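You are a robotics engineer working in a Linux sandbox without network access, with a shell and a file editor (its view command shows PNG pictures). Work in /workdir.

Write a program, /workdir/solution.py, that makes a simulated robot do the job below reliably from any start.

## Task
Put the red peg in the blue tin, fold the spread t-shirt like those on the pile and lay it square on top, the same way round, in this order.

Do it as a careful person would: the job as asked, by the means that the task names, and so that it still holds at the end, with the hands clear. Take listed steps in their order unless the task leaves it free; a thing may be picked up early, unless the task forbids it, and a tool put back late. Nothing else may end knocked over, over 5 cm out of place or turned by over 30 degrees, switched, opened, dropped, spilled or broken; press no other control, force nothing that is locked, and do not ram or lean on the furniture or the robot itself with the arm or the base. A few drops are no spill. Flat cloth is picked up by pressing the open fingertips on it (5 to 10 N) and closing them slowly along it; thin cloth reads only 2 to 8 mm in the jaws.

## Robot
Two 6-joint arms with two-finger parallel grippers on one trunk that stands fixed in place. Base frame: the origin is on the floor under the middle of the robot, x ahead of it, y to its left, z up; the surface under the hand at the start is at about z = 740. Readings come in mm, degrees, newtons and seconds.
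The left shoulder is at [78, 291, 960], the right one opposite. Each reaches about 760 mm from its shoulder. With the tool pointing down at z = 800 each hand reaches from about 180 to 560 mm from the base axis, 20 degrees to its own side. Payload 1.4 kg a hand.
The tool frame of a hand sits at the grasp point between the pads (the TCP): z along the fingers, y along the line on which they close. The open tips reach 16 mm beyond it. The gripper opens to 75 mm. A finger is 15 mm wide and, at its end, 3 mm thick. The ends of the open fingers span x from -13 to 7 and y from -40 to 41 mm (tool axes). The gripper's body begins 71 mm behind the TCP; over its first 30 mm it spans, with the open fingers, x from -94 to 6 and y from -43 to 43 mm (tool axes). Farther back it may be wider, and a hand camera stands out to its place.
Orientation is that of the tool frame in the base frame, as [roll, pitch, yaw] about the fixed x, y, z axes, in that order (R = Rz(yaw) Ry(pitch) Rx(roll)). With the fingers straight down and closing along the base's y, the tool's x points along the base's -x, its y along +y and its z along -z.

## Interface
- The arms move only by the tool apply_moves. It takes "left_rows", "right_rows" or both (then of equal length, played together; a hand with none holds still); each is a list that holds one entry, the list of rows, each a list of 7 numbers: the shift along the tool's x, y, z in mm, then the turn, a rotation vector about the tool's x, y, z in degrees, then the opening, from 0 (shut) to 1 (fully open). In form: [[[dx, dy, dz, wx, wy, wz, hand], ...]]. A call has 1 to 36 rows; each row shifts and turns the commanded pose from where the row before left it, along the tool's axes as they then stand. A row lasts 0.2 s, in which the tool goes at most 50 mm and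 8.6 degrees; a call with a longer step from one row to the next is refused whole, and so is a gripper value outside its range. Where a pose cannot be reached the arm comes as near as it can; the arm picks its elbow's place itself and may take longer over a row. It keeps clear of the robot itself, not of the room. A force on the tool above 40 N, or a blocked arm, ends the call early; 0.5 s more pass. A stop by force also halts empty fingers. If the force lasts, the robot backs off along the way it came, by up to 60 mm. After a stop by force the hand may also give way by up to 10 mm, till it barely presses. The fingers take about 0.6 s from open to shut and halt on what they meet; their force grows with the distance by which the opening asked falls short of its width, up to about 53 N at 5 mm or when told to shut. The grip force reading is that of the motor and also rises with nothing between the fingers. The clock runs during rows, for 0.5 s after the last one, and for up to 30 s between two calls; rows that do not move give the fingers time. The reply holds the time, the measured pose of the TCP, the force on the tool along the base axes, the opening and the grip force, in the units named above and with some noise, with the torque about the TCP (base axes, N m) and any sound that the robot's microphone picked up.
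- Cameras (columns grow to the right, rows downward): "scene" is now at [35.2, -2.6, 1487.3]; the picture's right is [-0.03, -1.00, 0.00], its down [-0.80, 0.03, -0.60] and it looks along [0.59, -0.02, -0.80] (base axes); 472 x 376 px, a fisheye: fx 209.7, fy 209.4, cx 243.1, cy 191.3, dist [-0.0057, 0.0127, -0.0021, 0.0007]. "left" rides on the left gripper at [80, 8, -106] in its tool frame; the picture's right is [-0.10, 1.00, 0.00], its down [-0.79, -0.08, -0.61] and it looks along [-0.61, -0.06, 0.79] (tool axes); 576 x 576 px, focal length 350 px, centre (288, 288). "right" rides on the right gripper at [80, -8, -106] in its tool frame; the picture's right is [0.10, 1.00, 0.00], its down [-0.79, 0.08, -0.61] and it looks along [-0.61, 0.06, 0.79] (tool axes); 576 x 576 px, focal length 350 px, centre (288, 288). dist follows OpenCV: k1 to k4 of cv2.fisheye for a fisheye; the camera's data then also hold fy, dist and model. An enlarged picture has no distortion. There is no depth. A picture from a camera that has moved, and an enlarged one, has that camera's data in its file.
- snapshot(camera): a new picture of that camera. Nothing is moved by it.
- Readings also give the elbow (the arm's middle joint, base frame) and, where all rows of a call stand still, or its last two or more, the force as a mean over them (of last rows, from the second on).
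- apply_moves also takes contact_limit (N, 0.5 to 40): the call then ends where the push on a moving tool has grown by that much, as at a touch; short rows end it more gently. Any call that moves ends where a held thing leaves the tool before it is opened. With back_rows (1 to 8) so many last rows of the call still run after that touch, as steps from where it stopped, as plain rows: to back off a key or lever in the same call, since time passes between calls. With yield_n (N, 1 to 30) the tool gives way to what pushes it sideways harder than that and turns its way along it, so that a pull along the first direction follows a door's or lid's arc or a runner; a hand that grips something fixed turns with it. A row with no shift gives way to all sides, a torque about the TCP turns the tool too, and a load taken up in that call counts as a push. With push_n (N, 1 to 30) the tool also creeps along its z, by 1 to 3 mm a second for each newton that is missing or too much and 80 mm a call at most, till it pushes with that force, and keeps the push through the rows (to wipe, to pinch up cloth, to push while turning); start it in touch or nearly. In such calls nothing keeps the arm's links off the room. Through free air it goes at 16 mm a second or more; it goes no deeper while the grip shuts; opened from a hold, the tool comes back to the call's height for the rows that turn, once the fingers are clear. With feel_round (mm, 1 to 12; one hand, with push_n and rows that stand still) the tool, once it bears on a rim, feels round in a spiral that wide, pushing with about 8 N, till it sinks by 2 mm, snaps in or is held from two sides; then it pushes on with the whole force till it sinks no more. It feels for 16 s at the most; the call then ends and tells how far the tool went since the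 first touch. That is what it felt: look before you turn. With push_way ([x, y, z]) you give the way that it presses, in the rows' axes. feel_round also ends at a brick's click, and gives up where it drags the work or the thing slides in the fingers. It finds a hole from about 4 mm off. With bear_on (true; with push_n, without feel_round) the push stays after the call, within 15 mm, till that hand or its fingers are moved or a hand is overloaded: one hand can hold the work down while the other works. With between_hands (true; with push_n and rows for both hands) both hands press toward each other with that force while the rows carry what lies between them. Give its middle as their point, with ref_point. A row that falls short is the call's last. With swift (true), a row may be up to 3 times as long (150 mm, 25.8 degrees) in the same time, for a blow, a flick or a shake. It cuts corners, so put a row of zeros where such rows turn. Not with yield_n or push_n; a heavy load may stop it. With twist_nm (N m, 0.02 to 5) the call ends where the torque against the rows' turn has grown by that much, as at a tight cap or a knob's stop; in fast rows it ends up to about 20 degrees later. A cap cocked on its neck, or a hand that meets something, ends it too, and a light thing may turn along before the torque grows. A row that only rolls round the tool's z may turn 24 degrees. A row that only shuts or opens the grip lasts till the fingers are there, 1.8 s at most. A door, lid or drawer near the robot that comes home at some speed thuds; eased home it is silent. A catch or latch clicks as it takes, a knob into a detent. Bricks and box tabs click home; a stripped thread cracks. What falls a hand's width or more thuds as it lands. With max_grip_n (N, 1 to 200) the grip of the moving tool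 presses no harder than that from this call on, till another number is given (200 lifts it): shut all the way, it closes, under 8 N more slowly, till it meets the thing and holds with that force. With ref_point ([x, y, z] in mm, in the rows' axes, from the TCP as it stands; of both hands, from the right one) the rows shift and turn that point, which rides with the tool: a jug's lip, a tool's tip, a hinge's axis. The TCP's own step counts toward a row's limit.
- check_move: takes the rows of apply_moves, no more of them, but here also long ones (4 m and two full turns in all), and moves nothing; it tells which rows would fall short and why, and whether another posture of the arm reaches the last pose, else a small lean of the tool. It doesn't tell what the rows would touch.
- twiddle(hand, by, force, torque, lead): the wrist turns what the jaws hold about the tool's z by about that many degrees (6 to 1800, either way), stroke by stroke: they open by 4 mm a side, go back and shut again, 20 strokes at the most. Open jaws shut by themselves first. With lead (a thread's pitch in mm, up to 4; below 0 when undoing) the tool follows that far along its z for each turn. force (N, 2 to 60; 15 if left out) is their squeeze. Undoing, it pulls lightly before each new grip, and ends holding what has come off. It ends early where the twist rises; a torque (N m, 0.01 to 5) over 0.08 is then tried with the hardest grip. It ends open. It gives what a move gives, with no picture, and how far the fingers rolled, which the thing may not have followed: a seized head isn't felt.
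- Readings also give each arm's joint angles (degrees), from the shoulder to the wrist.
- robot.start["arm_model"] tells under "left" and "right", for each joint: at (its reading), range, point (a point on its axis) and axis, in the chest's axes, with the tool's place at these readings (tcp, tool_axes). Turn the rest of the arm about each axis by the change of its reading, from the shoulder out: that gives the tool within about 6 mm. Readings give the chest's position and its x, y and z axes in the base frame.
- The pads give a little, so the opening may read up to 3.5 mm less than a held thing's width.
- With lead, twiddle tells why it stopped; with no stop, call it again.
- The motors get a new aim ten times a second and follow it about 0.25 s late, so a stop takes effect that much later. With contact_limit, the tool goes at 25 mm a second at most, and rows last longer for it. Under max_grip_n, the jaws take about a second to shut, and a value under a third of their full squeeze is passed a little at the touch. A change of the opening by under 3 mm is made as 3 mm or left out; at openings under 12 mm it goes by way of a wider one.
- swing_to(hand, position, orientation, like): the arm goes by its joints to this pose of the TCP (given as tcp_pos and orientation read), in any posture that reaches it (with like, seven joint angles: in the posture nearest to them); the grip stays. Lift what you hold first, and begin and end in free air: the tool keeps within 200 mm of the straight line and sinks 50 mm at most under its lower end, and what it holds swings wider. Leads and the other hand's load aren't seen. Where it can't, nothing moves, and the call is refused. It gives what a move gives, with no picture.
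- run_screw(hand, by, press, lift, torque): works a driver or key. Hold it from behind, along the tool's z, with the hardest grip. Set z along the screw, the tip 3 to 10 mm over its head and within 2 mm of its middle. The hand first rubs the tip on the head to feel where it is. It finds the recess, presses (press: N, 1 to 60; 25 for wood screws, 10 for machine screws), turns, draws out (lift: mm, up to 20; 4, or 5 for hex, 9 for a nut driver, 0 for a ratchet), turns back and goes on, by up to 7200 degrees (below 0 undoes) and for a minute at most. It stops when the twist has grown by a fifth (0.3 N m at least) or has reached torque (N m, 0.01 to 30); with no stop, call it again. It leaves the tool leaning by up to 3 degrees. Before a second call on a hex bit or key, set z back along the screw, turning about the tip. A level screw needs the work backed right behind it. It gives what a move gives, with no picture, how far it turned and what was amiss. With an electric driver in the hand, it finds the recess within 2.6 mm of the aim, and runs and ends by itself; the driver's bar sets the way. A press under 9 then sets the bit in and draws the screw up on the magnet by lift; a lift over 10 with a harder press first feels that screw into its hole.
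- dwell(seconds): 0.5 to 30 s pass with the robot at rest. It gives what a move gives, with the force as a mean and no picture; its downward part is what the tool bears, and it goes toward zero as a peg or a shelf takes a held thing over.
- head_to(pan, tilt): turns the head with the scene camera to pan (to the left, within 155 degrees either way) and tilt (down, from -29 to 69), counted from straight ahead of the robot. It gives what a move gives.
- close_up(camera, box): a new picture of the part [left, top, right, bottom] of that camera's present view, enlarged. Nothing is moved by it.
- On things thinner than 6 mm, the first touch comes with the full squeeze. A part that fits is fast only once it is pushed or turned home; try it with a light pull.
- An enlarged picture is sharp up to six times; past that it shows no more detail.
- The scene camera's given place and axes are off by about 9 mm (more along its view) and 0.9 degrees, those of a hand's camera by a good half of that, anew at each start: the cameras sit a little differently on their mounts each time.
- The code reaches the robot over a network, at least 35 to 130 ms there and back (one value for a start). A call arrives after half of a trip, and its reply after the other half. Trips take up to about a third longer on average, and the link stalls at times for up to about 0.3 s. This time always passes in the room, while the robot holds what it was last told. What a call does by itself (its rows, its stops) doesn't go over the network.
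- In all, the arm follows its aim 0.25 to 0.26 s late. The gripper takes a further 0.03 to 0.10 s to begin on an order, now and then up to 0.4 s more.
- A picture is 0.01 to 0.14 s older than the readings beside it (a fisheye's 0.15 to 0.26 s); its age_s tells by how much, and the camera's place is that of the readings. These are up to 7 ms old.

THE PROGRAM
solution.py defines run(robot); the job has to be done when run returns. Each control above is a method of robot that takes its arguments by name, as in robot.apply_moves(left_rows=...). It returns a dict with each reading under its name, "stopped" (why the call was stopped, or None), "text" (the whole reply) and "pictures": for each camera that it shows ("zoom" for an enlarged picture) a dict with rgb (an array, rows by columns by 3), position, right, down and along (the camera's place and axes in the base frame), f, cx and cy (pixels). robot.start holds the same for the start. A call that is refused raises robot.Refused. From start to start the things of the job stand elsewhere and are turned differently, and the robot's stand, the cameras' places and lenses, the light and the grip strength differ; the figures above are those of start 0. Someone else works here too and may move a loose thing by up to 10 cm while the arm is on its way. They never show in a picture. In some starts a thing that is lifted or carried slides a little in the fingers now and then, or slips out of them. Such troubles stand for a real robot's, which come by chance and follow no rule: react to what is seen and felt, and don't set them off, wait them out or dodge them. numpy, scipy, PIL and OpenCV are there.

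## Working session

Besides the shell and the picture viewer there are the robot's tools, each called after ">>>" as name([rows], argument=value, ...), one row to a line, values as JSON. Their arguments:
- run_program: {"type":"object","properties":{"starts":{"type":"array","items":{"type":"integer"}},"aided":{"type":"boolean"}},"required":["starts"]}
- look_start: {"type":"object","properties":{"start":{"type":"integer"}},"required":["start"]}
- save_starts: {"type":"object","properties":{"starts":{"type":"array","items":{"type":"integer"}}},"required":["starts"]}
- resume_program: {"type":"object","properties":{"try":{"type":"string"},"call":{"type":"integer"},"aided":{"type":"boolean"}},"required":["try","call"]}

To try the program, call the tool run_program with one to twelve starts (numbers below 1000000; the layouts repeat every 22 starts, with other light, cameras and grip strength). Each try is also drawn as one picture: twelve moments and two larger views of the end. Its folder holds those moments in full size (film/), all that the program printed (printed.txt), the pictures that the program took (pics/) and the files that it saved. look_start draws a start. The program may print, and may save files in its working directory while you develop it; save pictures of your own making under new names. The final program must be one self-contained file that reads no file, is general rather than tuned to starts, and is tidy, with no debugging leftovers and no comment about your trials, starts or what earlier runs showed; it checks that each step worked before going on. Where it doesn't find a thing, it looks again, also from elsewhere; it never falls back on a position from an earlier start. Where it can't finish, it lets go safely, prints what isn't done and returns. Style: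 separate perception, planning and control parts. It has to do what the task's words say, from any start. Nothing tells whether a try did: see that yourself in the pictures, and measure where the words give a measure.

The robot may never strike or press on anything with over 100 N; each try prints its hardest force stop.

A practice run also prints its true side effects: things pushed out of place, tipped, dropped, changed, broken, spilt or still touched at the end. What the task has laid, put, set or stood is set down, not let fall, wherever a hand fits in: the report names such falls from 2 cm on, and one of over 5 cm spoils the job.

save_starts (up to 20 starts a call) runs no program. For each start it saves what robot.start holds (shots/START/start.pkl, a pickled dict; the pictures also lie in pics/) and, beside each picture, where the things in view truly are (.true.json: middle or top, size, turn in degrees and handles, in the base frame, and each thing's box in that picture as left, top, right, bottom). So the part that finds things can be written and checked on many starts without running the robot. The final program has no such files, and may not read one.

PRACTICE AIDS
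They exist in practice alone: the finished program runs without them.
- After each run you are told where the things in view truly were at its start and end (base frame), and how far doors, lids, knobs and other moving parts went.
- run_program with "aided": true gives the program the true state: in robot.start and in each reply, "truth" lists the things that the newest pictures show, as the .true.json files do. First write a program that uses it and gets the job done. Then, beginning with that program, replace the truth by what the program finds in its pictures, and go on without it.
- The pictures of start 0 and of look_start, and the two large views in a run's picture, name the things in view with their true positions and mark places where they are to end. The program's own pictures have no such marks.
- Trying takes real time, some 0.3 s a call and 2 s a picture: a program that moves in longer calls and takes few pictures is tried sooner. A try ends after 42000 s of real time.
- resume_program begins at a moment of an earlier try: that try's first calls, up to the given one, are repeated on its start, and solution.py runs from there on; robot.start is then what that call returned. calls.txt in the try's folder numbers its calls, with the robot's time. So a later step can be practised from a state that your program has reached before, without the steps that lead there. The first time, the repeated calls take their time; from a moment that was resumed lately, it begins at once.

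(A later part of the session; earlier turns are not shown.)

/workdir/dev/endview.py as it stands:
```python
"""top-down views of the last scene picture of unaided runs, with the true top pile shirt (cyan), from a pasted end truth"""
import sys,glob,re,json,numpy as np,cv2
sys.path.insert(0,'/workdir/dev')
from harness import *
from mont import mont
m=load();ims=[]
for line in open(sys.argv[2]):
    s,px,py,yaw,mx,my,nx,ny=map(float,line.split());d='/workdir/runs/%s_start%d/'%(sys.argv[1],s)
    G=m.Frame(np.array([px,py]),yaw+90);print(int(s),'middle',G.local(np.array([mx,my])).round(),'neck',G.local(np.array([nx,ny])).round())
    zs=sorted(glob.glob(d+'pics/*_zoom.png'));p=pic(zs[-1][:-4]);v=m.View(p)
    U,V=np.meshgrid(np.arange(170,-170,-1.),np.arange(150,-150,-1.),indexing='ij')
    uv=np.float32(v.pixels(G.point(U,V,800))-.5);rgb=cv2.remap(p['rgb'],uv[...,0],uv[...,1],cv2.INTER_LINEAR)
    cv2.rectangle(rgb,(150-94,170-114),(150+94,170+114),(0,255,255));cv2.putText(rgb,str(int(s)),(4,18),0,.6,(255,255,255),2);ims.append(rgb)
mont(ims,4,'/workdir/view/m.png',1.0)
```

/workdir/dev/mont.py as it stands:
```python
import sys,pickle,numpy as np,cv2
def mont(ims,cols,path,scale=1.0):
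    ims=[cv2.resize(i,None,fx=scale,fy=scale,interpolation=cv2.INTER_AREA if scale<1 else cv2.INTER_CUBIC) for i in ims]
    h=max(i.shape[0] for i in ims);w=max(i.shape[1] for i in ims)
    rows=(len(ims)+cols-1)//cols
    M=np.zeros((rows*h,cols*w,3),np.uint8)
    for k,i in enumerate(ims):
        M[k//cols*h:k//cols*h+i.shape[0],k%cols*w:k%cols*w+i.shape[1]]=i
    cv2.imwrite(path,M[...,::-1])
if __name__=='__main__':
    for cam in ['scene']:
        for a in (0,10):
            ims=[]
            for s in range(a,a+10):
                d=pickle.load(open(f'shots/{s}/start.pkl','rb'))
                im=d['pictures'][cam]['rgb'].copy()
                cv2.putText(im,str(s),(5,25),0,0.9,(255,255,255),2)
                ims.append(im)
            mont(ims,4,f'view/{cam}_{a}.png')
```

>>> run_program(starts=[528,529,530,531,532,533,534,535,536,537,538,539])

```text
start 528: the program ran to its end; ended at 367 s after 218 calls; force stops 0; side effects: none; picture: runs/040_start528/film.png
truly, at the start (base frame, mm): red peg middle [444.0, 122.0, 748.0], turned 6.0 degrees; blue tin inside top [420.0, 232.0, 744.0], turned -24.0 degrees; yellow t-shirt middle [501.0, -139.0, 742.0], its own corners (two of the hem, then the upper outer ends) [[253.0, 2.0, 742.0], [288.0, -329.0, 742.0], [642.0, -378.0, 743.0], [589.0, 124.0, 743.0]], the middle of its top edge [703.0, -118.0, 742.0], 100% lying open; blue tin middle [420.0, 232.0, 763.0], turned -114.0 degrees; folded yellow t-shirt middle [411.0, -518.0, 771.0], turned -94.0 degrees; folded yellow t-shirt middle [421.0, -530.0, 750.0], turned -96.0 degrees
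truly, at the end (base frame, mm): red peg middle [424.0, 229.0, 752.0], turned -8.0 degrees; blue tin inside top [420.0, 232.0, 744.0], turned -24.0 degrees; yellow t-shirt middle [399.0, -519.0, 792.0], its own corners (two of the hem, then the upper outer ends) [[506.0, -483.0, 783.0], [483.0, -541.0, 783.0], [421.0, -477.0, 783.0], [422.0, -553.0, 791.0]], the middle of its top edge [513.0, -530.0, 784.0], 29% lying open; blue tin middle [420.0, 232.0, 763.0], turned -114.0 degrees; folded yellow t-shirt middle [409.0, -518.0, 771.0], turned -94.0 degrees; folded yellow t-shirt middle [419.0, -525.0, 750.0], turned -96.0 degrees; medium clay pot middle [360.0, 760.0, 1141.0], turned 0.0 degrees

start 529: the program ran to its end; ended at 342 s after 215 calls; force stops 0; side effects: none; picture: runs/040_start529/film.png
truly, at the start (base frame, mm): red peg middle [498.0, 79.0, 748.0], turned -12.0 degrees; blue tin inside top [555.0, 174.0, 744.0], turned -8.0 degrees; yellow t-shirt middle [501.0, -189.0, 742.0], its own corners (two of the hem, then the upper outer ends) [[253.0, -48.0, 742.0], [288.0, -379.0, 742.0], [642.0, -428.0, 743.0], [589.0, 74.0, 743.0]], the middle of its top edge [703.0, -168.0, 742.0], 100% lying open; blue tin middle [555.0, 174.0, 763.0], turned -98.0 degrees; folded yellow t-shirt middle [471.0, -564.0, 771.0], turned -74.0 degrees; folded yellow t-shirt middle [484.0, -563.0, 750.0], turned -77.0 degrees
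truly, at the end (base frame, mm): red peg middle [559.0, 173.0, 752.0], turned -12.0 degrees; blue tin inside top [555.0, 174.0, 744.0], turned -8.0 degrees; yellow t-shirt middle [471.0, -567.0, 792.0], its own corners (two of the hem, then the upper outer ends) [[566.0, -489.0, 783.0], [552.0, -544.0, 783.0], [469.0, -518.0, 783.0], [504.0, -597.0, 791.0]], the middle of its top edge [581.0, -535.0, 787.0], 28% lying open; folded yellow t-shirt middle [474.0, -562.0, 771.0], turned -74.0 degrees; blue tin middle [555.0, 174.0, 763.0], turned -98.0 degrees; folded yellow t-shirt middle [486.0, -558.0, 750.0], turned -76.0 degrees; medium clay pot middle [360.0, 710.0, 1141.0], turned 0.0 degrees

start 530: the program ran to its end; ended at 386 s after 225 calls; force stops 0; side effects: none; picture: runs/040_start530/film.png
truly, at the start (base frame, mm): red peg middle [343.0, 83.0, 748.0], turned -46.0 degrees; blue tin inside top [581.0, 235.0, 744.0], turned 19.0 degrees; yellow t-shirt middle [501.0, -139.0, 742.0], its own corners (two of the hem, then the upper outer ends) [[253.0, 2.0, 742.0], [288.0, -329.0, 742.0], [642.0, -378.0, 743.0], [589.0, 124.0, 743.0]], the middle of its top edge [703.0, -118.0, 742.0], 100% lying open; blue tin middle [581.0, 235.0, 763.0], turned -71.0 degrees
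truly, at the end (base frame, mm): red peg middle [575.0, 234.0, 752.0], turned -5.0 degrees; blue tin inside top [581.0, 235.0, 744.0], turned 19.0 degrees; yellow t-shirt middle [444.0, -499.0, 792.0], its own corners (two of the hem, then the upper outer ends) [[549.0, -495.0, 783.0], [523.0, -526.0, 783.0], [461.0, -453.0, 783.0], [458.0, -538.0, 792.0]], the middle of its top edge [555.0, -532.0, 783.0], 29% lying open; folded yellow t-shirt middle [461.0, -501.0, 771.0], turned -106.0 degrees; folded yellow t-shirt middle [469.0, -507.0, 750.0], turned -108.0 degrees; blue tin middle [581.0, 235.0, 763.0], turned -71.0 degrees

start 531: the program ran to its end; ended at 365 s after 214 calls; force stops 0; side effects: none; picture: runs/040_start531/film.png
truly, at the start (base frame, mm): red peg middle [303.0, 119.0, 748.0], turned -51.0 degrees; blue tin inside top [471.0, 271.0, 744.0], turned 35.0 degrees; yellow t-shirt middle [451.0, -139.0, 742.0], its own corners (two of the hem, then the upper outer ends) [[203.0, 2.0, 742.0], [238.0, -329.0, 742.0], [592.0, -378.0, 743.0], [539.0, 124.0, 743.0]], the middle of its top edge [653.0, -118.0, 742.0], 100% lying open; blue tin middle [471.0, 271.0, 763.0], turned -55.0 degrees; folded yellow t-shirt middle [330.0, -514.0, 771.0], turned -90.0 degrees
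truly, at the end (base frame, mm): red peg middle [464.0, 272.0, 752.0], turned -6.0 degrees; blue tin inside top [470.0, 271.0, 744.0], turned 35.0 degrees; yellow t-shirt middle [325.0, -516.0, 792.0], its own corners (two of the hem, then the upper outer ends) [[440.0, -477.0, 783.0], [419.0, -527.0, 783.0], [338.0, -463.0, 783.0], [347.0, -554.0, 791.0]], the middle of its top edge [437.0, -525.0, 791.0], 29% lying open; folded yellow t-shirt middle [336.0, -513.0, 771.0], turned -94.0 degrees; folded yellow t-shirt middle [346.0, -522.0, 750.0], turned -94.0 degrees; blue tin middle [470.0, 271.0, 763.0], turned -55.0 degrees

start 532: the program ran to its end; ended at 414 s after 230 calls; force stops 0; side effects: none; picture: runs/040_start532/film.png
truly, at the start (base frame, mm): red peg middle [450.0, 71.0, 748.0], turned -23.0 degrees; blue tin inside top [514.0, 177.0, 744.0], turned -10.0 degrees; yellow t-shirt middle [551.0, -189.0, 742.0], its own corners (two of the hem, then the upper outer ends) [[303.0, -48.0, 742.0], [338.0, -379.0, 742.0], [692.0, -428.0, 743.0], [639.0, 74.0, 743.0]], the middle of its top edge [753.0, -168.0, 742.0], 100% lying open; blue tin middle [514.0, 177.0, 763.0], turned -100.0 degrees
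truly, at the end (base frame, mm): red peg middle [514.0, 178.0, 752.0], turned -16.0 degrees; blue tin inside top [514.0, 177.0, 744.0], turned -10.0 degrees; yellow t-shirt middle [482.0, -557.0, 792.0], its own corners (two of the hem, then the upper outer ends) [[572.0, -526.0, 783.0], [573.0, -581.0, 783.0], [514.0, -508.0, 783.0], [513.0, -584.0, 791.0]], the middle of its top edge [599.0, -561.0, 781.0], 30% lying open; blue tin middle [514.0, 177.0, 763.0], turned -100.0 degrees; folded yellow t-shirt middle [483.0, -557.0, 771.0], turned -95.0 degrees; folded yellow t-shirt middle [493.0, -563.0, 750.0], turned -96.0 degrees; medium clay pot middle [410.0, 710.0, 1141.0], turned 0.0 degrees

start 533: the program ran to its end; ended at 412 s after 236 calls; force stops 0; side effects: none; picture: runs/040_start533/film.png
truly, at the start (base frame, mm): red peg middle [451.0, 90.0, 748.0], turned -19.0 degrees; blue tin inside top [450.0, 221.0, 744.0], turned 25.0 degrees; yellow t-shirt middle [501.0, -189.0, 742.0], its own corners (two of the hem, then the upper outer ends) [[253.0, -48.0, 742.0], [288.0, -379.0, 742.0], [642.0, -428.0, 743.0], [589.0, 74.0, 743.0]], the middle of its top edge [703.0, -168.0, 742.0], 100% lying open; blue tin middle [450.0, 221.0, 763.0], turned -65.0 degrees
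truly, at the end (base frame, mm): red peg middle [445.0, 222.0, 752.0], turned -10.0 degrees; blue tin inside top [450.0, 221.0, 744.0], turned 25.0 degrees; yellow t-shirt middle [450.0, -560.0, 792.0], its own corners (two of the hem, then the upper outer ends) [[551.0, -505.0, 792.0], [520.0, -569.0, 783.0], [448.0, -523.0, 783.0], [473.0, -589.0, 791.0]], the middle of its top edge [568.0, -587.0, 784.0], 29% lying open; blue tin middle [450.0, 221.0, 763.0], turned -65.0 degrees; folded yellow t-shirt middle [461.0, -560.0, 771.0], turned -101.0 degrees; folded yellow t-shirt middle [470.0, -569.0, 750.0], turned -102.0 degrees; medium clay pot middle [360.0, 710.0, 1141.0], turned 0.0 degrees

start 534: the program ran to its end; ended at 369 s after 207 calls; force stops 0; side effects: none; picture: runs/040_start534/film.png
truly, at the start (base frame, mm): red peg middle [404.0, 158.0, 748.0], turned 6.0 degrees; blue tin inside top [362.0, 278.0, 744.0], turned -30.0 degrees; yellow t-shirt middle [501.0, -89.0, 742.0], its own corners (two of the hem, then the upper outer ends) [[253.0, 52.0, 742.0], [288.0, -279.0, 742.0], [642.0, -328.0, 743.0], [589.0, 174.0, 743.0]], the middle of its top edge [703.0, -68.0, 742.0], 100% lying open; blue tin middle [362.0, 278.0, 763.0], turned -120.0 degrees; folded yellow t-shirt middle [397.0, -425.0, 771.0], turned -98.0 degrees
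truly, at the end (base frame, mm): red peg middle [367.0, 278.0, 752.0], turned -2.0 degrees; blue tin inside top [362.0, 278.0, 744.0], turned -30.0 degrees; yellow t-shirt middle [380.0, -424.0, 792.0], its own corners (two of the hem, then the upper outer ends) [[476.0, -396.0, 783.0], [449.0, -430.0, 783.0], [395.0, -391.0, 783.0], [411.0, -460.0, 792.0]], the middle of its top edge [501.0, -438.0, 783.0], 30% lying open; blue tin middle [362.0, 278.0, 763.0], turned -120.0 degrees; folded yellow t-shirt middle [402.0, -421.0, 771.0], turned -95.0 degrees; folded yellow t-shirt middle [412.0, -431.0, 750.0], turned -97.0 degrees

start 535: the program ran to its end; ended at 385 s after 219 calls; force stops 0; side effects: none; picture: runs/040_start535/film.png
truly, at the start (base frame, mm): red peg middle [321.0, 37.0, 748.0], turned -10.0 degrees; blue tin inside top [350.0, 261.0, 744.0], turned 33.0 degrees; yellow t-shirt middle [451.0, -139.0, 742.0], its own corners (two of the hem, then the upper outer ends) [[203.0, 2.0, 742.0], [238.0, -329.0, 742.0], [592.0, -378.0, 743.0], [539.0, 124.0, 743.0]], the middle of its top edge [653.0, -118.0, 742.0], 100% lying open; blue tin middle [350.0, 261.0, 763.0], turned -57.0 degrees; folded yellow t-shirt middle [375.0, -516.0, 771.0], turned -100.0 degrees; folded yellow t-shirt middle [383.0, -530.0, 750.0], turned -102.0 degrees
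truly, at the end (base frame, mm): red peg middle [355.0, 260.0, 752.0], turned -8.0 degrees; blue tin inside top [350.0, 261.0, 744.0], turned 33.0 degrees; yellow t-shirt middle [357.0, -518.0, 791.0], its own corners (two of the hem, then the upper outer ends) [[463.0, -469.0, 783.0], [430.0, -523.0, 783.0], [376.0, -472.0, 783.0], [374.0, -552.0, 791.0]], the middle of its top edge [471.0, -546.0, 785.0], 30% lying open; blue tin middle [350.0, 261.0, 763.0], turned -57.0 degrees; folded yellow t-shirt middle [377.0, -517.0, 771.0], turned -101.0 degrees; folded yellow t-shirt middle [386.0, -527.0, 750.0], turned -103.0 degrees

start 536: the program ran to its end; ended at 407 s after 230 calls; force stops 0; side effects: none; picture: runs/040_start536/film.png
truly, at the start (base frame, mm): red peg middle [457.0, 43.0, 748.0], turned -9.0 degrees; blue tin inside top [542.0, 226.0, 744.0], turned -21.0 degrees; yellow t-shirt middle [551.0, -189.0, 742.0], its own corners (two of the hem, then the upper outer ends) [[303.0, -48.0, 742.0], [338.0, -379.0, 742.0], [692.0, -428.0, 743.0], [639.0, 74.0, 743.0]], the middle of its top edge [753.0, -168.0, 742.0], 100% lying open; blue tin middle [542.0, 226.0, 763.0], turned -111.0 degrees
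truly, at the end (base frame, mm): red peg middle [539.0, 228.0, 752.0], turned -8.0 degrees; blue tin inside top [542.0, 226.0, 744.0], turned -21.0 degrees; yellow t-shirt middle [457.0, -531.0, 792.0], its own corners (two of the hem, then the upper outer ends) [[570.0, -536.0, 783.0], [519.0, -551.0, 783.0], [483.0, -482.0, 783.0], [466.0, -568.0, 796.0]], the middle of its top edge [562.0, -583.0, 783.0], 29% lying open; blue tin middle [542.0, 226.0, 763.0], turned -111.0 degrees; folded yellow t-shirt middle [468.0, -535.0, 771.0], turned -115.0 degrees; folded yellow t-shirt middle [474.0, -538.0, 750.0], turned -117.0 degrees; medium clay pot middle [410.0, 710.0, 1141.0], turned 0.0 degrees

start 537: the program ran to its end; ended at 350 s after 209 calls; force stops 0; side effects: none; picture: runs/040_start537/film.png
truly, at the start (base frame, mm): red peg middle [550.0, 253.0, 748.0], turned 13.0 degrees; blue tin inside top [340.0, 268.0, 744.0], turned -1.0 degrees; yellow t-shirt middle [501.0, -39.0, 742.0], its own corners (two of the hem, then the upper outer ends) [[253.0, 102.0, 742.0], [288.0, -229.0, 742.0], [642.0, -278.0, 743.0], [589.0, 224.0, 743.0]], the middle of its top edge [703.0, -18.0, 742.0], 100% lying open; blue tin middle [340.0, 268.0, 763.0], turned -91.0 degrees; folded yellow t-shirt middle [407.0, -396.0, 771.0], turned -77.0 degrees; folded yellow t-shirt middle [420.0, -395.0, 750.0], turned -80.0 degrees
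truly, at the end (base frame, mm): red peg middle [344.0, 268.0, 752.0], turned -4.0 degrees; blue tin inside top [340.0, 268.0, 744.0], turned -1.0 degrees; yellow t-shirt middle [406.0, -398.0, 792.0], its own corners (two of the hem, then the upper outer ends) [[489.0, -334.0, 783.0], [472.0, -384.0, 783.0], [409.0, -354.0, 783.0], [431.0, -421.0, 791.0]], the middle of its top edge [521.0, -367.0, 783.0], 30% lying open; blue tin middle [340.0, 268.0, 763.0], turned -91.0 degrees; folded yellow t-shirt middle [411.0, -394.0, 771.0], turned -75.0 degrees; folded yellow t-shirt middle [424.0, -389.0, 750.0], turned -77.0 degrees

start 538: the program ran to its end; ended at 383 s after 223 calls; force stops 0; side effects: none; picture: runs/040_start538/film.png
truly, at the start (base frame, mm): red peg middle [503.0, 110.0, 748.0], turned -48.0 degrees; yellow t-shirt middle [551.0, -139.0, 742.0], its own corners (two of the hem, then the upper outer ends) [[303.0, 2.0, 742.0], [338.0, -329.0, 742.0], [692.0, -378.0, 743.0], [639.0, 124.0, 743.0]], the middle of its top edge [753.0, -118.0, 742.0], 100% lying open; blue tin middle [481.0, 226.0, 763.0], turned -96.0 degrees; folded yellow t-shirt middle [472.0, -480.0, 771.0], turned -75.0 degrees; folded yellow t-shirt middle [486.0, -479.0, 750.0], turned -77.0 degrees
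truly, at the end (base frame, mm): red peg middle [480.0, 224.0, 752.0], turned -9.0 degrees; blue tin inside top [481.0, 226.0, 744.0], turned -6.0 degrees; yellow t-shirt middle [465.0, -483.0, 793.0], its own corners (two of the hem, then the upper outer ends) [[554.0, -418.0, 783.0], [550.0, -473.0, 783.0], [475.0, -430.0, 783.0], [500.0, -503.0, 793.0]], the middle of its top edge [575.0, -456.0, 783.0], 29% lying open; blue tin middle [481.0, 226.0, 763.0], turned -96.0 degrees; folded yellow t-shirt middle [474.0, -476.0, 771.0], turned -75.0 degrees; folded yellow t-shirt middle [487.0, -472.0, 750.0], turned -76.0 degrees

start 539: the program ran to its end; ended at 390 s after 225 calls; force stops 0; side effects: none; picture: runs/040_start539/film.png
truly, at the start (base frame, mm): red peg middle [443.0, -4.0, 748.0], turned 4.0 degrees; blue tin inside top [513.0, 126.0, 744.0], turned -59.0 degrees; yellow t-shirt middle [551.0, -239.0, 742.0], its own corners (two of the hem, then the upper outer ends) [[303.0, -98.0, 742.0], [338.0, -429.0, 742.0], [692.0, -478.0, 743.0], [639.0, 24.0, 743.0]], the middle of its top edge [753.0, -218.0, 742.0], 100% lying open; blue tin middle [513.0, 126.0, 763.0], turned -149.0 degrees; folded yellow t-shirt middle [469.0, -583.0, 771.0], turned -112.0 degrees; folded yellow t-shirt middle [474.0, -590.0, 750.0], turned -115.0 degrees
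truly, at the end (base frame, mm): red peg middle [511.0, 126.0, 752.0], turned -23.0 degrees; blue tin inside top [513.0, 126.0, 744.0], turned -59.0 degrees; yellow t-shirt middle [463.0, -587.0, 792.0], its own corners (two of the hem, then the upper outer ends) [[567.0, -590.0, 783.0], [534.0, -633.0, 783.0], [505.0, -560.0, 783.0], [469.0, -624.0, 792.0]], the middle of its top edge [574.0, -630.0, 783.0], 30% lying open; medium clay pot middle [410.0, 660.0, 1141.0], turned 0.0 degrees; blue tin middle [513.0, 126.0, 763.0], turned -149.0 degrees; folded yellow t-shirt middle [469.0, -589.0, 771.0], turned -113.0 degrees; folded yellow t-shirt middle [476.0, -590.0, 750.0], turned -114.0 degrees
```

```bash
cd /workdir; cat > /tmp/e40.txt <<'E'
528 409 -518 -94 399 -519 513 -530
529 474 -562 -74 471 -567 581 -535
530 461 -501 -106 444 -499 555 -532
531 336 -513 -94 325 -516 437 -525
532 483 -557 -95 482 -557 599 -561
533 461 -560 -101 450 -560 568 -587
534 402 -421 -95 380 -424 501 -438
535 377 -517 -101 357 -518 471 -546
536 468 -535 -115 457 -531 562 -583
537 411 -394 -75 406 -398 521 -367
538 474 -476 -75 465 -483 575 -456
539 469 -589 -113 463 -587 574 -630
E
python3 dev/endview.py 040 /tmp/e40.txt; for d in runs/040_*; do echo $d swings $(grep -c swing_to $d/calls.txt) "printed: $(cat $d/printed.txt | head -3)"; done
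```

```text
528 middle [-10.  -2.] neck [105.  -5.]
529 middle [-4. -4.] neck [110.  -4.]
530 middle [-17.  -3.] neck [99. -4.]
531 middle [-11.  -4.] neck [102.  -5.]
532 middle [-1. -0.] neck [116.   6.]
533 middle [-11.  -2.] neck [110.  -6.]
534 middle [-22.  -5.] neck [100.  -8.]
535 middle [-19.  -5.] neck [ 98. -11.]
536 middle [-12.  -1.] neck [105.  -4.]
537 middle [-6. -3.] neck [113.  -2.]
538 middle [-11.  -4.] neck [103.  -7.]
539 middle [-6. -1.] neck [113.   3.]
runs/040_start528 swings 2 printed: 
runs/040_start529 swings 2 printed: 
runs/040_start530 swings 2 printed: 
runs/040_start531 swings 2 printed: 
runs/040_start532 swings 2 printed: 
runs/040_start533 swings 2 printed: 
runs/040_start534 swings 2 printed: 
runs/040_start535 swings 2 printed: 
runs/040_start536 swings 2 printed: 
runs/040_start537 swings 2 printed: 
runs/040_start538 swings 2 printed: 
runs/040_start539 swings 2 printed: 
```

View /workdir/view/m.png

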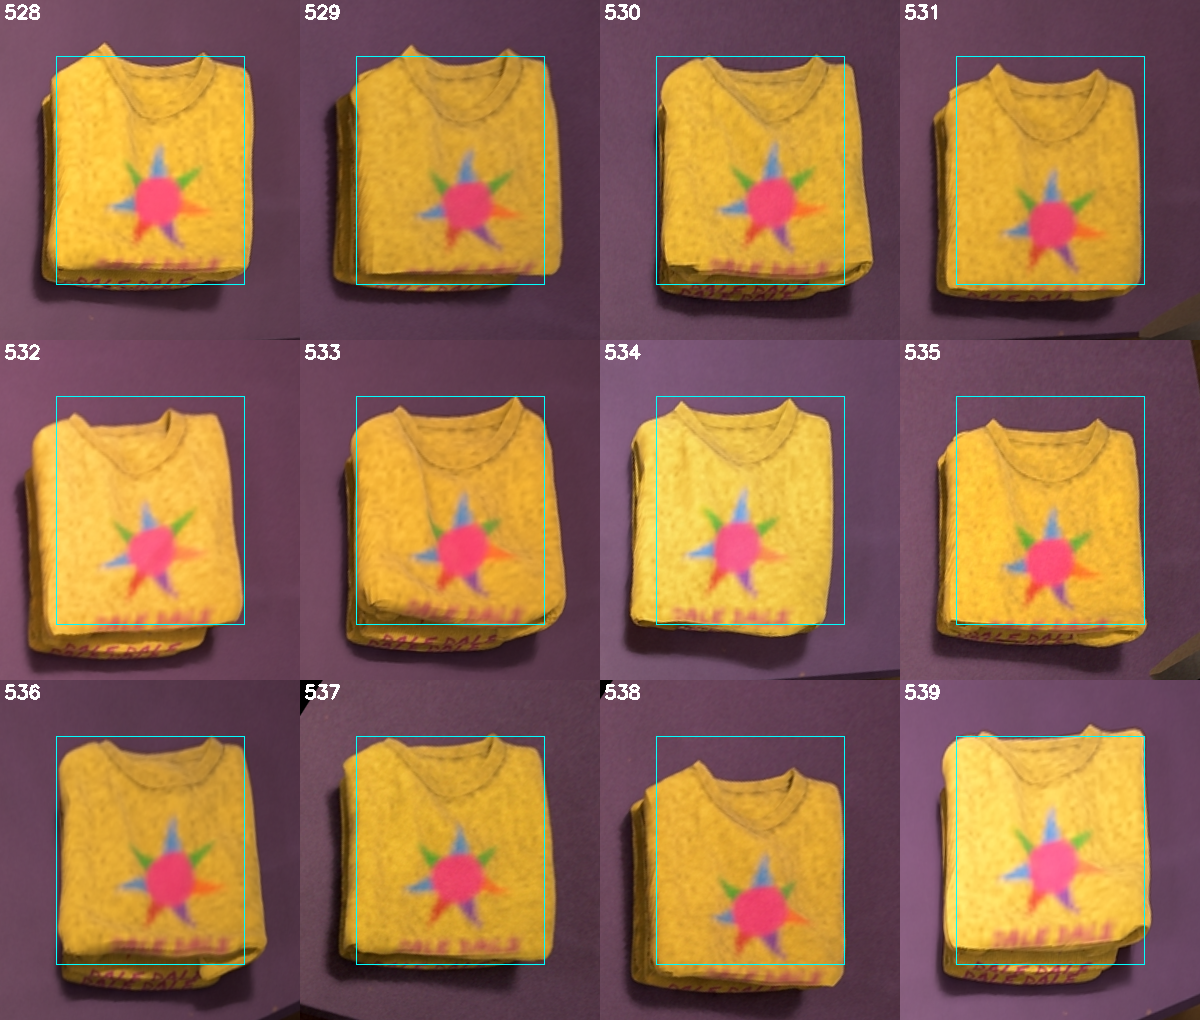

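View /workdir/runs/040_start533/film.png

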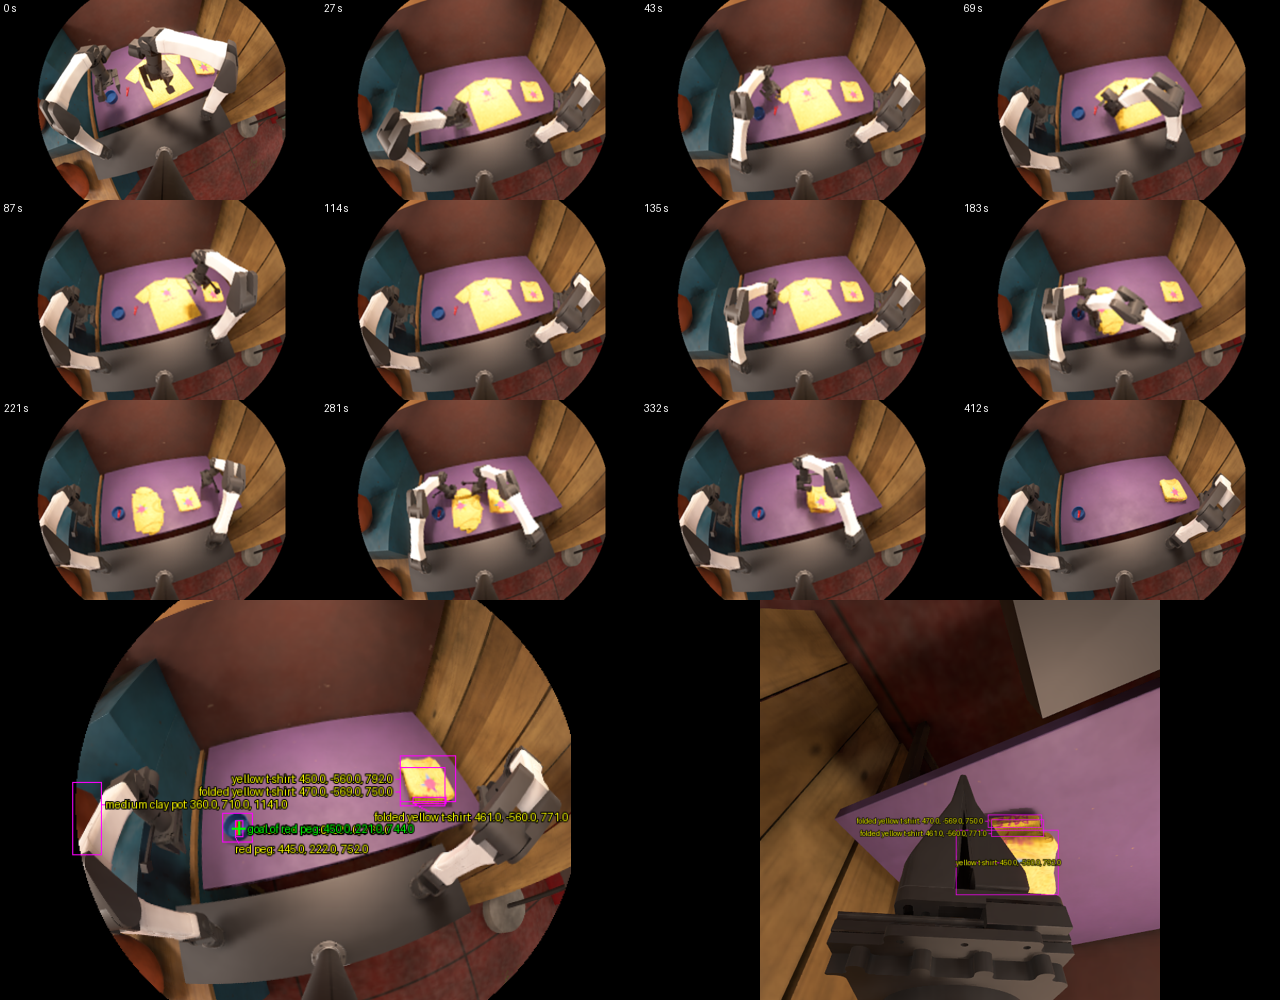

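>>> run_program(starts=[540,541,542,543,544,545,546,547,548,549,554,558])

```text
start 540: the program ran to its end; ended at 395 s after 232 calls; force stops 0; side effects: none; picture: runs/041_start540/film.png
truly, at the start (base frame, mm): red peg middle [360.0, 55.0, 748.0], turned -1.0 degrees; blue tin inside top [499.0, 167.0, 744.0], turned 11.0 degrees; yellow t-shirt middle [501.0, -189.0, 742.0], its own corners (two of the hem, then the upper outer ends) [[253.0, -48.0, 742.0], [288.0, -379.0, 742.0], [642.0, -428.0, 743.0], [589.0, 74.0, 743.0]], the middle of its top edge [703.0, -168.0, 742.0], 100% lying open; blue tin middle [499.0, 167.0, 763.0], turned -79.0 degrees
truly, at the end (base frame, mm): red peg middle [496.0, 163.0, 752.0], turned -15.0 degrees; blue tin inside top [499.0, 167.0, 744.0], turned 11.0 degrees; yellow t-shirt middle [480.0, -555.0, 792.0], its own corners (two of the hem, then the upper outer ends) [[593.0, -571.0, 783.0], [545.0, -587.0, 783.0], [496.0, -511.0, 783.0], [497.0, -602.0, 791.0]], the middle of its top edge [584.0, -609.0, 783.0], 29% lying open; blue tin middle [499.0, 167.0, 763.0], turned -79.0 degrees; folded yellow t-shirt middle [488.0, -558.0, 771.0], turned -115.0 degrees; medium clay pot middle [360.0, 710.0, 1141.0], turned 0.0 degrees; folded yellow t-shirt middle [495.0, -560.0, 750.0], turned -116.0 degrees

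start 541: the program ran to its end; ended at 424 s after 235 calls; force stops 0; side effects: none; picture: runs/041_start541/film.png
truly, at the start (base frame, mm): red peg middle [329.0, 74.0, 748.0], turned 1.0 degrees; yellow t-shirt middle [501.0, -139.0, 742.0], its own corners (two of the hem, then the upper outer ends) [[253.0, 2.0, 742.0], [288.0, -329.0, 742.0], [642.0, -378.0, 743.0], [589.0, 124.0, 743.0]], the middle of its top edge [703.0, -118.0, 742.0], 100% lying open; blue tin middle [595.0, 268.0, 763.0], turned -109.0 degrees
truly, at the end (base frame, mm): red peg middle [595.0, 269.0, 752.0], turned -7.0 degrees; blue tin inside top [595.0, 268.0, 744.0], turned -19.0 degrees; yellow t-shirt middle [420.0, -516.0, 792.0], its own corners (two of the hem, then the upper outer ends) [[528.0, -519.0, 783.0], [475.0, -541.0, 785.0], [437.0, -466.0, 783.0], [438.0, -554.0, 800.0]], the middle of its top edge [534.0, -551.0, 784.0], 29% lying open; folded yellow t-shirt middle [436.0, -517.0, 771.0], turned -106.0 degrees; folded yellow t-shirt middle [444.0, -524.0, 750.0], turned -108.0 degrees; blue tin middle [595.0, 268.0, 763.0], turned -109.0 degrees

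start 542: the program ran to its end; ended at 427 s after 238 calls; force stops 0; side effects: none; picture: runs/041_start542/film.png
truly, at the start (base frame, mm): red peg middle [369.0, 2.0, 748.0], turned 13.0 degrees; blue tin inside top [546.0, 196.0, 744.0], turned 10.0 degrees; yellow t-shirt middle [551.0, -189.0, 742.0], its own corners (two of the hem, then the upper outer ends) [[303.0, -48.0, 742.0], [338.0, -379.0, 742.0], [692.0, -428.0, 743.0], [639.0, 74.0, 743.0]], the middle of its top edge [753.0, -168.0, 742.0], 100% lying open; blue tin middle [546.0, 196.0, 763.0], turned -80.0 degrees; folded yellow t-shirt middle [448.0, -543.0, 771.0], turned -84.0 degrees; folded yellow t-shirt middle [461.0, -546.0, 750.0], turned -86.0 degrees
truly, at the end (base frame, mm): red peg middle [544.0, 195.0, 752.0], turned -11.0 degrees; blue tin inside top [546.0, 196.0, 744.0], turned 10.0 degrees; yellow t-shirt middle [441.0, -548.0, 792.0], its own corners (two of the hem, then the upper outer ends) [[533.0, -471.0, 783.0], [518.0, -531.0, 783.0], [465.0, -488.0, 783.0], [460.0, -579.0, 791.0]], the middle of its top edge [553.0, -528.0, 783.0], 29% lying open; folded yellow t-shirt middle [448.0, -541.0, 771.0], turned -82.0 degrees; folded yellow t-shirt middle [461.0, -539.0, 750.0], turned -84.0 degrees; blue tin middle [546.0, 196.0, 763.0], turned -80.0 degrees; medium clay pot middle [410.0, 710.0, 1141.0], turned 0.0 degrees

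start 543: the program ran to its end; ended at 421 s after 244 calls; force stops 0; side effects: none; picture: runs/041_start543/film.png
truly, at the start (base frame, mm): red peg middle [462.0, 66.0, 748.0], turned -31.0 degrees; blue tin inside top [515.0, 171.0, 744.0], turned -1.0 degrees; yellow t-shirt middle [551.0, -189.0, 742.0], its own corners (two of the hem, then the upper outer ends) [[303.0, -48.0, 742.0], [338.0, -379.0, 742.0], [692.0, -428.0, 743.0], [639.0, 74.0, 743.0]], the middle of its top edge [753.0, -168.0, 742.0], 100% lying open; blue tin middle [515.0, 171.0, 763.0], turned -91.0 degrees
truly, at the end (base frame, mm): red peg middle [514.0, 173.0, 752.0], turned -19.0 degrees; blue tin inside top [515.0, 171.0, 744.0], turned -1.0 degrees; yellow t-shirt middle [472.0, -585.0, 792.0], its own corners (two of the hem, then the upper outer ends) [[576.0, -564.0, 783.0], [532.0, -574.0, 783.0], [476.0, -520.0, 783.0], [511.0, -630.0, 791.0]], the middle of its top edge [593.0, -603.0, 783.0], 28% lying open; blue tin middle [515.0, 171.0, 763.0], turned -91.0 degrees; folded yellow t-shirt middle [492.0, -583.0, 771.0], turned -94.0 degrees; folded yellow t-shirt middle [502.0, -590.0, 750.0], turned -95.0 degrees; medium clay pot middle [410.0, 710.0, 1141.0], turned 0.0 degrees

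start 544: the program ran to its end; ended at 433 s after 244 calls; force stops 0; side effects: none; picture: runs/041_start544/film.png
truly, at the start (base frame, mm): red peg middle [341.0, 29.0, 748.0], turned -34.0 degrees; blue tin inside top [567.0, 178.0, 744.0], turned 15.0 degrees; yellow t-shirt middle [501.0, -189.0, 742.0], its own corners (two of the hem, then the upper outer ends) [[253.0, -48.0, 742.0], [288.0, -379.0, 742.0], [642.0, -428.0, 743.0], [589.0, 74.0, 743.0]], the middle of its top edge [703.0, -168.0, 742.0], 100% lying open; blue tin middle [567.0, 178.0, 763.0], turned -75.0 degrees
truly, at the end (base frame, mm): red peg middle [560.0, 180.0, 752.0], turned -14.0 degrees; blue tin inside top [567.0, 178.0, 744.0], turned 15.0 degrees; yellow t-shirt middle [514.0, -583.0, 792.0], its own corners (two of the hem, then the upper outer ends) [[587.0, -502.0, 783.0], [587.0, -564.0, 783.0], [516.0, -545.0, 783.0], [551.0, -598.0, 795.0]], the middle of its top edge [617.0, -529.0, 783.0], 30% lying open; blue tin middle [567.0, 178.0, 763.0], turned -75.0 degrees; medium clay pot middle [360.0, 710.0, 1141.0], turned 0.0 degrees; folded yellow t-shirt middle [525.0, -577.0, 771.0], turned -60.0 degrees; folded yellow t-shirt middle [534.0, -579.0, 750.0], turned -59.0 degrees

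start 545: the program ran to its end; ended at 437 s after 260 calls; force stops 0; side effects: none; picture: runs/041_start545/film.png
truly, at the start (base frame, mm): red peg middle [473.0, -33.0, 748.0], turned -41.0 degrees; yellow t-shirt middle [551.0, -239.0, 742.0], its own corners (two of the hem, then the upper outer ends) [[303.0, -98.0, 742.0], [338.0, -429.0, 742.0], [692.0, -478.0, 743.0], [639.0, 24.0, 743.0]], the middle of its top edge [753.0, -218.0, 742.0], 100% lying open; blue tin middle [501.0, 151.0, 763.0], turned -106.0 degrees
truly, at the end (base frame, mm): red peg middle [501.0, 149.0, 752.0], turned -17.0 degrees; blue tin inside top [501.0, 151.0, 744.0], turned -16.0 degrees; yellow t-shirt middle [485.0, -611.0, 794.0], its own corners (two of the hem, then the upper outer ends) [[568.0, -549.0, 783.0], [563.0, -599.0, 783.0], [501.0, -581.0, 788.0], [522.0, -635.0, 791.0]], the middle of its top edge [596.0, -581.0, 783.0], 28% lying open; blue tin middle [501.0, 151.0, 763.0], turned -106.0 degrees; medium clay pot middle [410.0, 660.0, 1141.0], turned 0.0 degrees; folded yellow t-shirt middle [492.0, -605.0, 771.0], turned -75.0 degrees; folded yellow t-shirt middle [499.0, -605.0, 750.0], turned -73.0 degrees; large clay pot middle [-22.0, 660.0, 870.0], turned 0.0 degrees

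start 546: the program ran to its end; ended at 422 s after 235 calls; force stops 0; side effects: none; picture: runs/041_start546/film.png
truly, at the start (base frame, mm): red peg middle [373.0, 135.0, 748.0], turned 14.0 degrees; blue tin inside top [386.0, 256.0, 744.0], turned -5.0 degrees; yellow t-shirt middle [551.0, -89.0, 742.0], its own corners (two of the hem, then the upper outer ends) [[303.0, 52.0, 742.0], [338.0, -279.0, 742.0], [692.0, -328.0, 743.0], [639.0, 174.0, 743.0]], the middle of its top edge [753.0, -68.0, 742.0], 100% lying open; blue tin middle [386.0, 256.0, 763.0], turned -95.0 degrees
truly, at the end (base frame, mm): red peg middle [387.0, 253.0, 752.0], turned -5.0 degrees; blue tin inside top [386.0, 256.0, 744.0], turned -5.0 degrees; yellow t-shirt middle [511.0, -474.0, 792.0], its own corners (two of the hem, then the upper outer ends) [[618.0, -448.0, 783.0], [577.0, -487.0, 783.0], [521.0, -437.0, 782.0], [540.0, -516.0, 794.0]], the middle of its top edge [631.0, -490.0, 783.0], 30% lying open; blue tin middle [386.0, 256.0, 763.0], turned -95.0 degrees; folded yellow t-shirt middle [521.0, -473.0, 771.0], turned -101.0 degrees; folded yellow t-shirt middle [530.0, -483.0, 750.0], turned -103.0 degrees

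start 547: the program ran to its end; ended at 367 s after 224 calls; force stops 0; side effects: none; picture: runs/041_start547/film.png
truly, at the start (base frame, mm): red peg middle [480.0, -3.0, 748.0], turned -6.0 degrees; blue tin inside top [497.0, 200.0, 744.0], turned 40.0 degrees; yellow t-shirt middle [551.0, -189.0, 742.0], its own corners (two of the hem, then the upper outer ends) [[303.0, -48.0, 742.0], [338.0, -379.0, 742.0], [692.0, -428.0, 743.0], [639.0, 74.0, 743.0]], the middle of its top edge [753.0, -168.0, 742.0], 100% lying open; blue tin middle [497.0, 200.0, 763.0], turned -50.0 degrees; folded yellow t-shirt middle [455.0, -550.0, 771.0], turned -73.0 degrees; folded yellow t-shirt middle [468.0, -549.0, 750.0], turned -76.0 degrees
truly, at the end (base frame, mm): red peg middle [497.0, 201.0, 752.0], turned -15.0 degrees; blue tin inside top [497.0, 200.0, 744.0], turned 40.0 degrees; yellow t-shirt middle [448.0, -549.0, 793.0], its own corners (two of the hem, then the upper outer ends) [[526.0, -476.0, 783.0], [528.0, -538.0, 783.0], [456.0, -524.0, 783.0], [489.0, -566.0, 800.0]], the middle of its top edge [555.0, -511.0, 783.0], 29% lying open; blue tin middle [497.0, 200.0, 763.0], turned -50.0 degrees; folded yellow t-shirt middle [455.0, -548.0, 771.0], turned -71.0 degrees; folded yellow t-shirt middle [467.0, -542.0, 750.0], turned -73.0 degrees; medium clay pot middle [410.0, 710.0, 1141.0], turned 0.0 degrees

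start 548: the program ran to its end; ended at 371 s after 219 calls; force stops 0; side effects: none; picture: runs/041_start548/film.png
truly, at the start (base frame, mm): red peg middle [543.0, 296.0, 748.0], turned -9.0 degrees; blue tin inside top [354.0, 242.0, 744.0], turned -19.0 degrees; yellow t-shirt middle [501.0, -39.0, 742.0], its own corners (two of the hem, then the upper outer ends) [[253.0, 102.0, 742.0], [288.0, -229.0, 742.0], [642.0, -278.0, 743.0], [589.0, 224.0, 743.0]], the middle of its top edge [703.0, -18.0, 742.0], 100% lying open; blue tin middle [354.0, 242.0, 763.0], turned -109.0 degrees; medium clay pot middle [360.0, 860.0, 1141.0], turned 0.0 degrees
truly, at the end (base frame, mm): red peg middle [356.0, 242.0, 752.0], turned -11.0 degrees; blue tin inside top [354.0, 242.0, 744.0], turned -19.0 degrees; yellow t-shirt middle [434.0, -410.0, 793.0], its own corners (two of the hem, then the upper outer ends) [[525.0, -361.0, 783.0], [501.0, -381.0, 783.0], [415.0, -372.0, 782.0], [468.0, -446.0, 791.0]], the middle of its top edge [548.0, -375.0, 788.0], 29% lying open; blue tin middle [354.0, 242.0, 763.0], turned -109.0 degrees; folded yellow t-shirt middle [447.0, -399.0, 771.0], turned -75.0 degrees; folded yellow t-shirt middle [460.0, -396.0, 750.0], turned -77.0 degrees

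start 549: the program ran to its end; ended at 398 s after 235 calls; force stops 0; side effects: none; picture: runs/041_start549/film.png
truly, at the start (base frame, mm): red peg middle [445.0, 71.0, 748.0], turned 17.0 degrees; blue tin inside top [524.0, 185.0, 744.0], turned 10.0 degrees; yellow t-shirt middle [501.0, -189.0, 742.0], its own corners (two of the hem, then the upper outer ends) [[253.0, -48.0, 742.0], [288.0, -379.0, 742.0], [642.0, -428.0, 743.0], [589.0, 74.0, 743.0]], the middle of its top edge [703.0, -168.0, 742.0], 100% lying open; blue tin middle [524.0, 185.0, 763.0], turned -80.0 degrees
truly, at the end (base frame, mm): red peg middle [525.0, 187.0, 752.0], turned -15.0 degrees; blue tin inside top [524.0, 185.0, 744.0], turned 10.0 degrees; yellow t-shirt middle [419.0, -602.0, 792.0], its own corners (two of the hem, then the upper outer ends) [[497.0, -525.0, 783.0], [481.0, -569.0, 783.0], [401.0, -545.0, 783.0], [462.0, -627.0, 791.0]], the middle of its top edge [528.0, -555.0, 783.0], 30% lying open; folded yellow t-shirt middle [429.0, -587.0, 771.0], turned -63.0 degrees; blue tin middle [524.0, 185.0, 763.0], turned -80.0 degrees; folded yellow t-shirt middle [440.0, -590.0, 750.0], turned -64.0 degrees; medium clay pot middle [360.0, 710.0, 1141.0], turned 0.0 degrees

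start 554: the program ran to its end; ended at 413 s after 239 calls; force stops 0; side effects: none; picture: runs/041_start554/film.png
truly, at the start (base frame, mm): red peg middle [450.0, 71.0, 748.0], turned -23.0 degrees; blue tin inside top [514.0, 177.0, 744.0], turned -10.0 degrees; yellow t-shirt middle [551.0, -189.0, 742.0], its own corners (two of the hem, then the upper outer ends) [[303.0, -48.0, 742.0], [338.0, -379.0, 742.0], [692.0, -428.0, 743.0], [639.0, 74.0, 743.0]], the middle of its top edge [753.0, -168.0, 742.0], 100% lying open; blue tin middle [514.0, 177.0, 763.0], turned -100.0 degrees; folded yellow t-shirt middle [475.0, -556.0, 771.0], turned -94.0 degrees; folded yellow t-shirt middle [485.0, -568.0, 750.0], turned -96.0 degrees
truly, at the end (base frame, mm): red peg middle [512.0, 178.0, 752.0], turned -17.0 degrees; blue tin inside top [514.0, 177.0, 744.0], turned -10.0 degrees; yellow t-shirt middle [476.0, -554.0, 792.0], its own corners (two of the hem, then the upper outer ends) [[574.0, -522.0, 783.0], [551.0, -563.0, 783.0], [489.0, -503.0, 783.0], [506.0, -584.0, 793.0]], the middle of its top edge [596.0, -565.0, 782.0], 30% lying open; blue tin middle [514.0, 177.0, 763.0], turned -100.0 degrees; folded yellow t-shirt middle [482.0, -556.0, 771.0], turned -95.0 degrees; folded yellow t-shirt middle [491.0, -562.0, 750.0], turned -96.0 degrees; medium clay pot middle [410.0, 710.0, 1141.0], turned 0.0 degrees

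start 558: the program ran to its end; ended at 434 s after 245 calls; force stops 0; side effects: none; picture: runs/041_start558/film.png
truly, at the start (base frame, mm): red peg middle [457.0, 43.0, 748.0], turned -9.0 degrees; blue tin inside top [542.0, 226.0, 744.0], turned -21.0 degrees; yellow t-shirt middle [551.0, -189.0, 742.0], its own corners (two of the hem, then the upper outer ends) [[303.0, -48.0, 742.0], [338.0, -379.0, 742.0], [692.0, -428.0, 743.0], [639.0, 74.0, 743.0]], the middle of its top edge [753.0, -168.0, 742.0], 100% lying open; blue tin middle [542.0, 226.0, 763.0], turned -111.0 degrees
truly, at the end (base frame, mm): red peg middle [541.0, 222.0, 752.0], turned -11.0 degrees; blue tin inside top [542.0, 226.0, 744.0], turned -21.0 degrees; yellow t-shirt middle [466.0, -544.0, 792.0], its own corners (two of the hem, then the upper outer ends) [[574.0, -550.0, 783.0], [531.0, -567.0, 783.0], [488.0, -499.0, 783.0], [476.0, -592.0, 792.0]], the middle of its top edge [579.0, -580.0, 783.0], 29% lying open; blue tin middle [542.0, 226.0, 763.0], turned -111.0 degrees; folded yellow t-shirt middle [475.0, -543.0, 771.0], turned -112.0 degrees; folded yellow t-shirt middle [481.0, -547.0, 750.0], turned -114.0 degrees; medium clay pot middle [410.0, 710.0, 1141.0], turned 0.0 degrees
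```

```bash
cd /workdir; cat > /tmp/e41.txt <<'E'
540 488 -558 -115 480 -555 584 -609
541 436 -517 -106 420 -516 534 -551
542 448 -541 -82 441 -548 553 -528
543 492 -583 -94 472 -585 593 -603
544 525 -577 -60 514 -583 617 -529
545 492 -605 -75 485 -611 596 -581
546 521 -473 -101 511 -474 631 -490
547 455 -548 -71 448 -549 555 -511
548 447 -399 -75 434 -410 548 -375
549 429 -587 -63 419 -602 528 -555
554 482 -556 -95 476 -554 596 -565
558 475 -543 -112 466 -544 579 -580
E
python3 dev/endview.py 041 /tmp/e41.txt; for d in runs/041_*; do echo $d swings $(grep -c swing_to $d/calls.txt) "printed: $(cat $d/printed.txt | head -3)"; done; cmp solution.py dev/built_v2.py && echo same
```

```text
540 middle [-9. -1.] neck [109.  -6.]
541 middle [-16.  -3.] neck [104.  -6.]
542 middle [-8. -6.] neck [106.  -2.]
543 middle [-20.  -3.] neck [102. -13.]
544 middle [-13.   0.] neck [104.  -4.]
545 middle [-8. -4.] neck [107.  -4.]
546 middle [-10.  -3.] neck [111.   4.]
547 middle [-7.  1.] neck [107.   2.]
548 middle [-15.  -7.] neck [104.  -3.]
549 middle [-16.  -9.] neck [103. -16.]
554 middle [-6.  1.] neck [114.   1.]
558 middle [-8. -4.] neck [110.   5.]
runs/041_start540 swings 2 printed: 
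runs/041_start541 swings 2 printed: 
runs/041_start542 swings 2 printed: 
runs/041_start543 swings 2 printed: 
runs/041_start544 swings 2 printed: 
runs/041_start545 swings 2 printed: 
runs/041_start546 swings 2 printed: 
runs/041_start547 swings 2 printed: 
runs/041_start548 swings 2 printed: 
runs/041_start549 swings 2 printed: 
runs/041_start554 swings 2 printed: 
runs/041_start558 swings 2 printed: 
same
```

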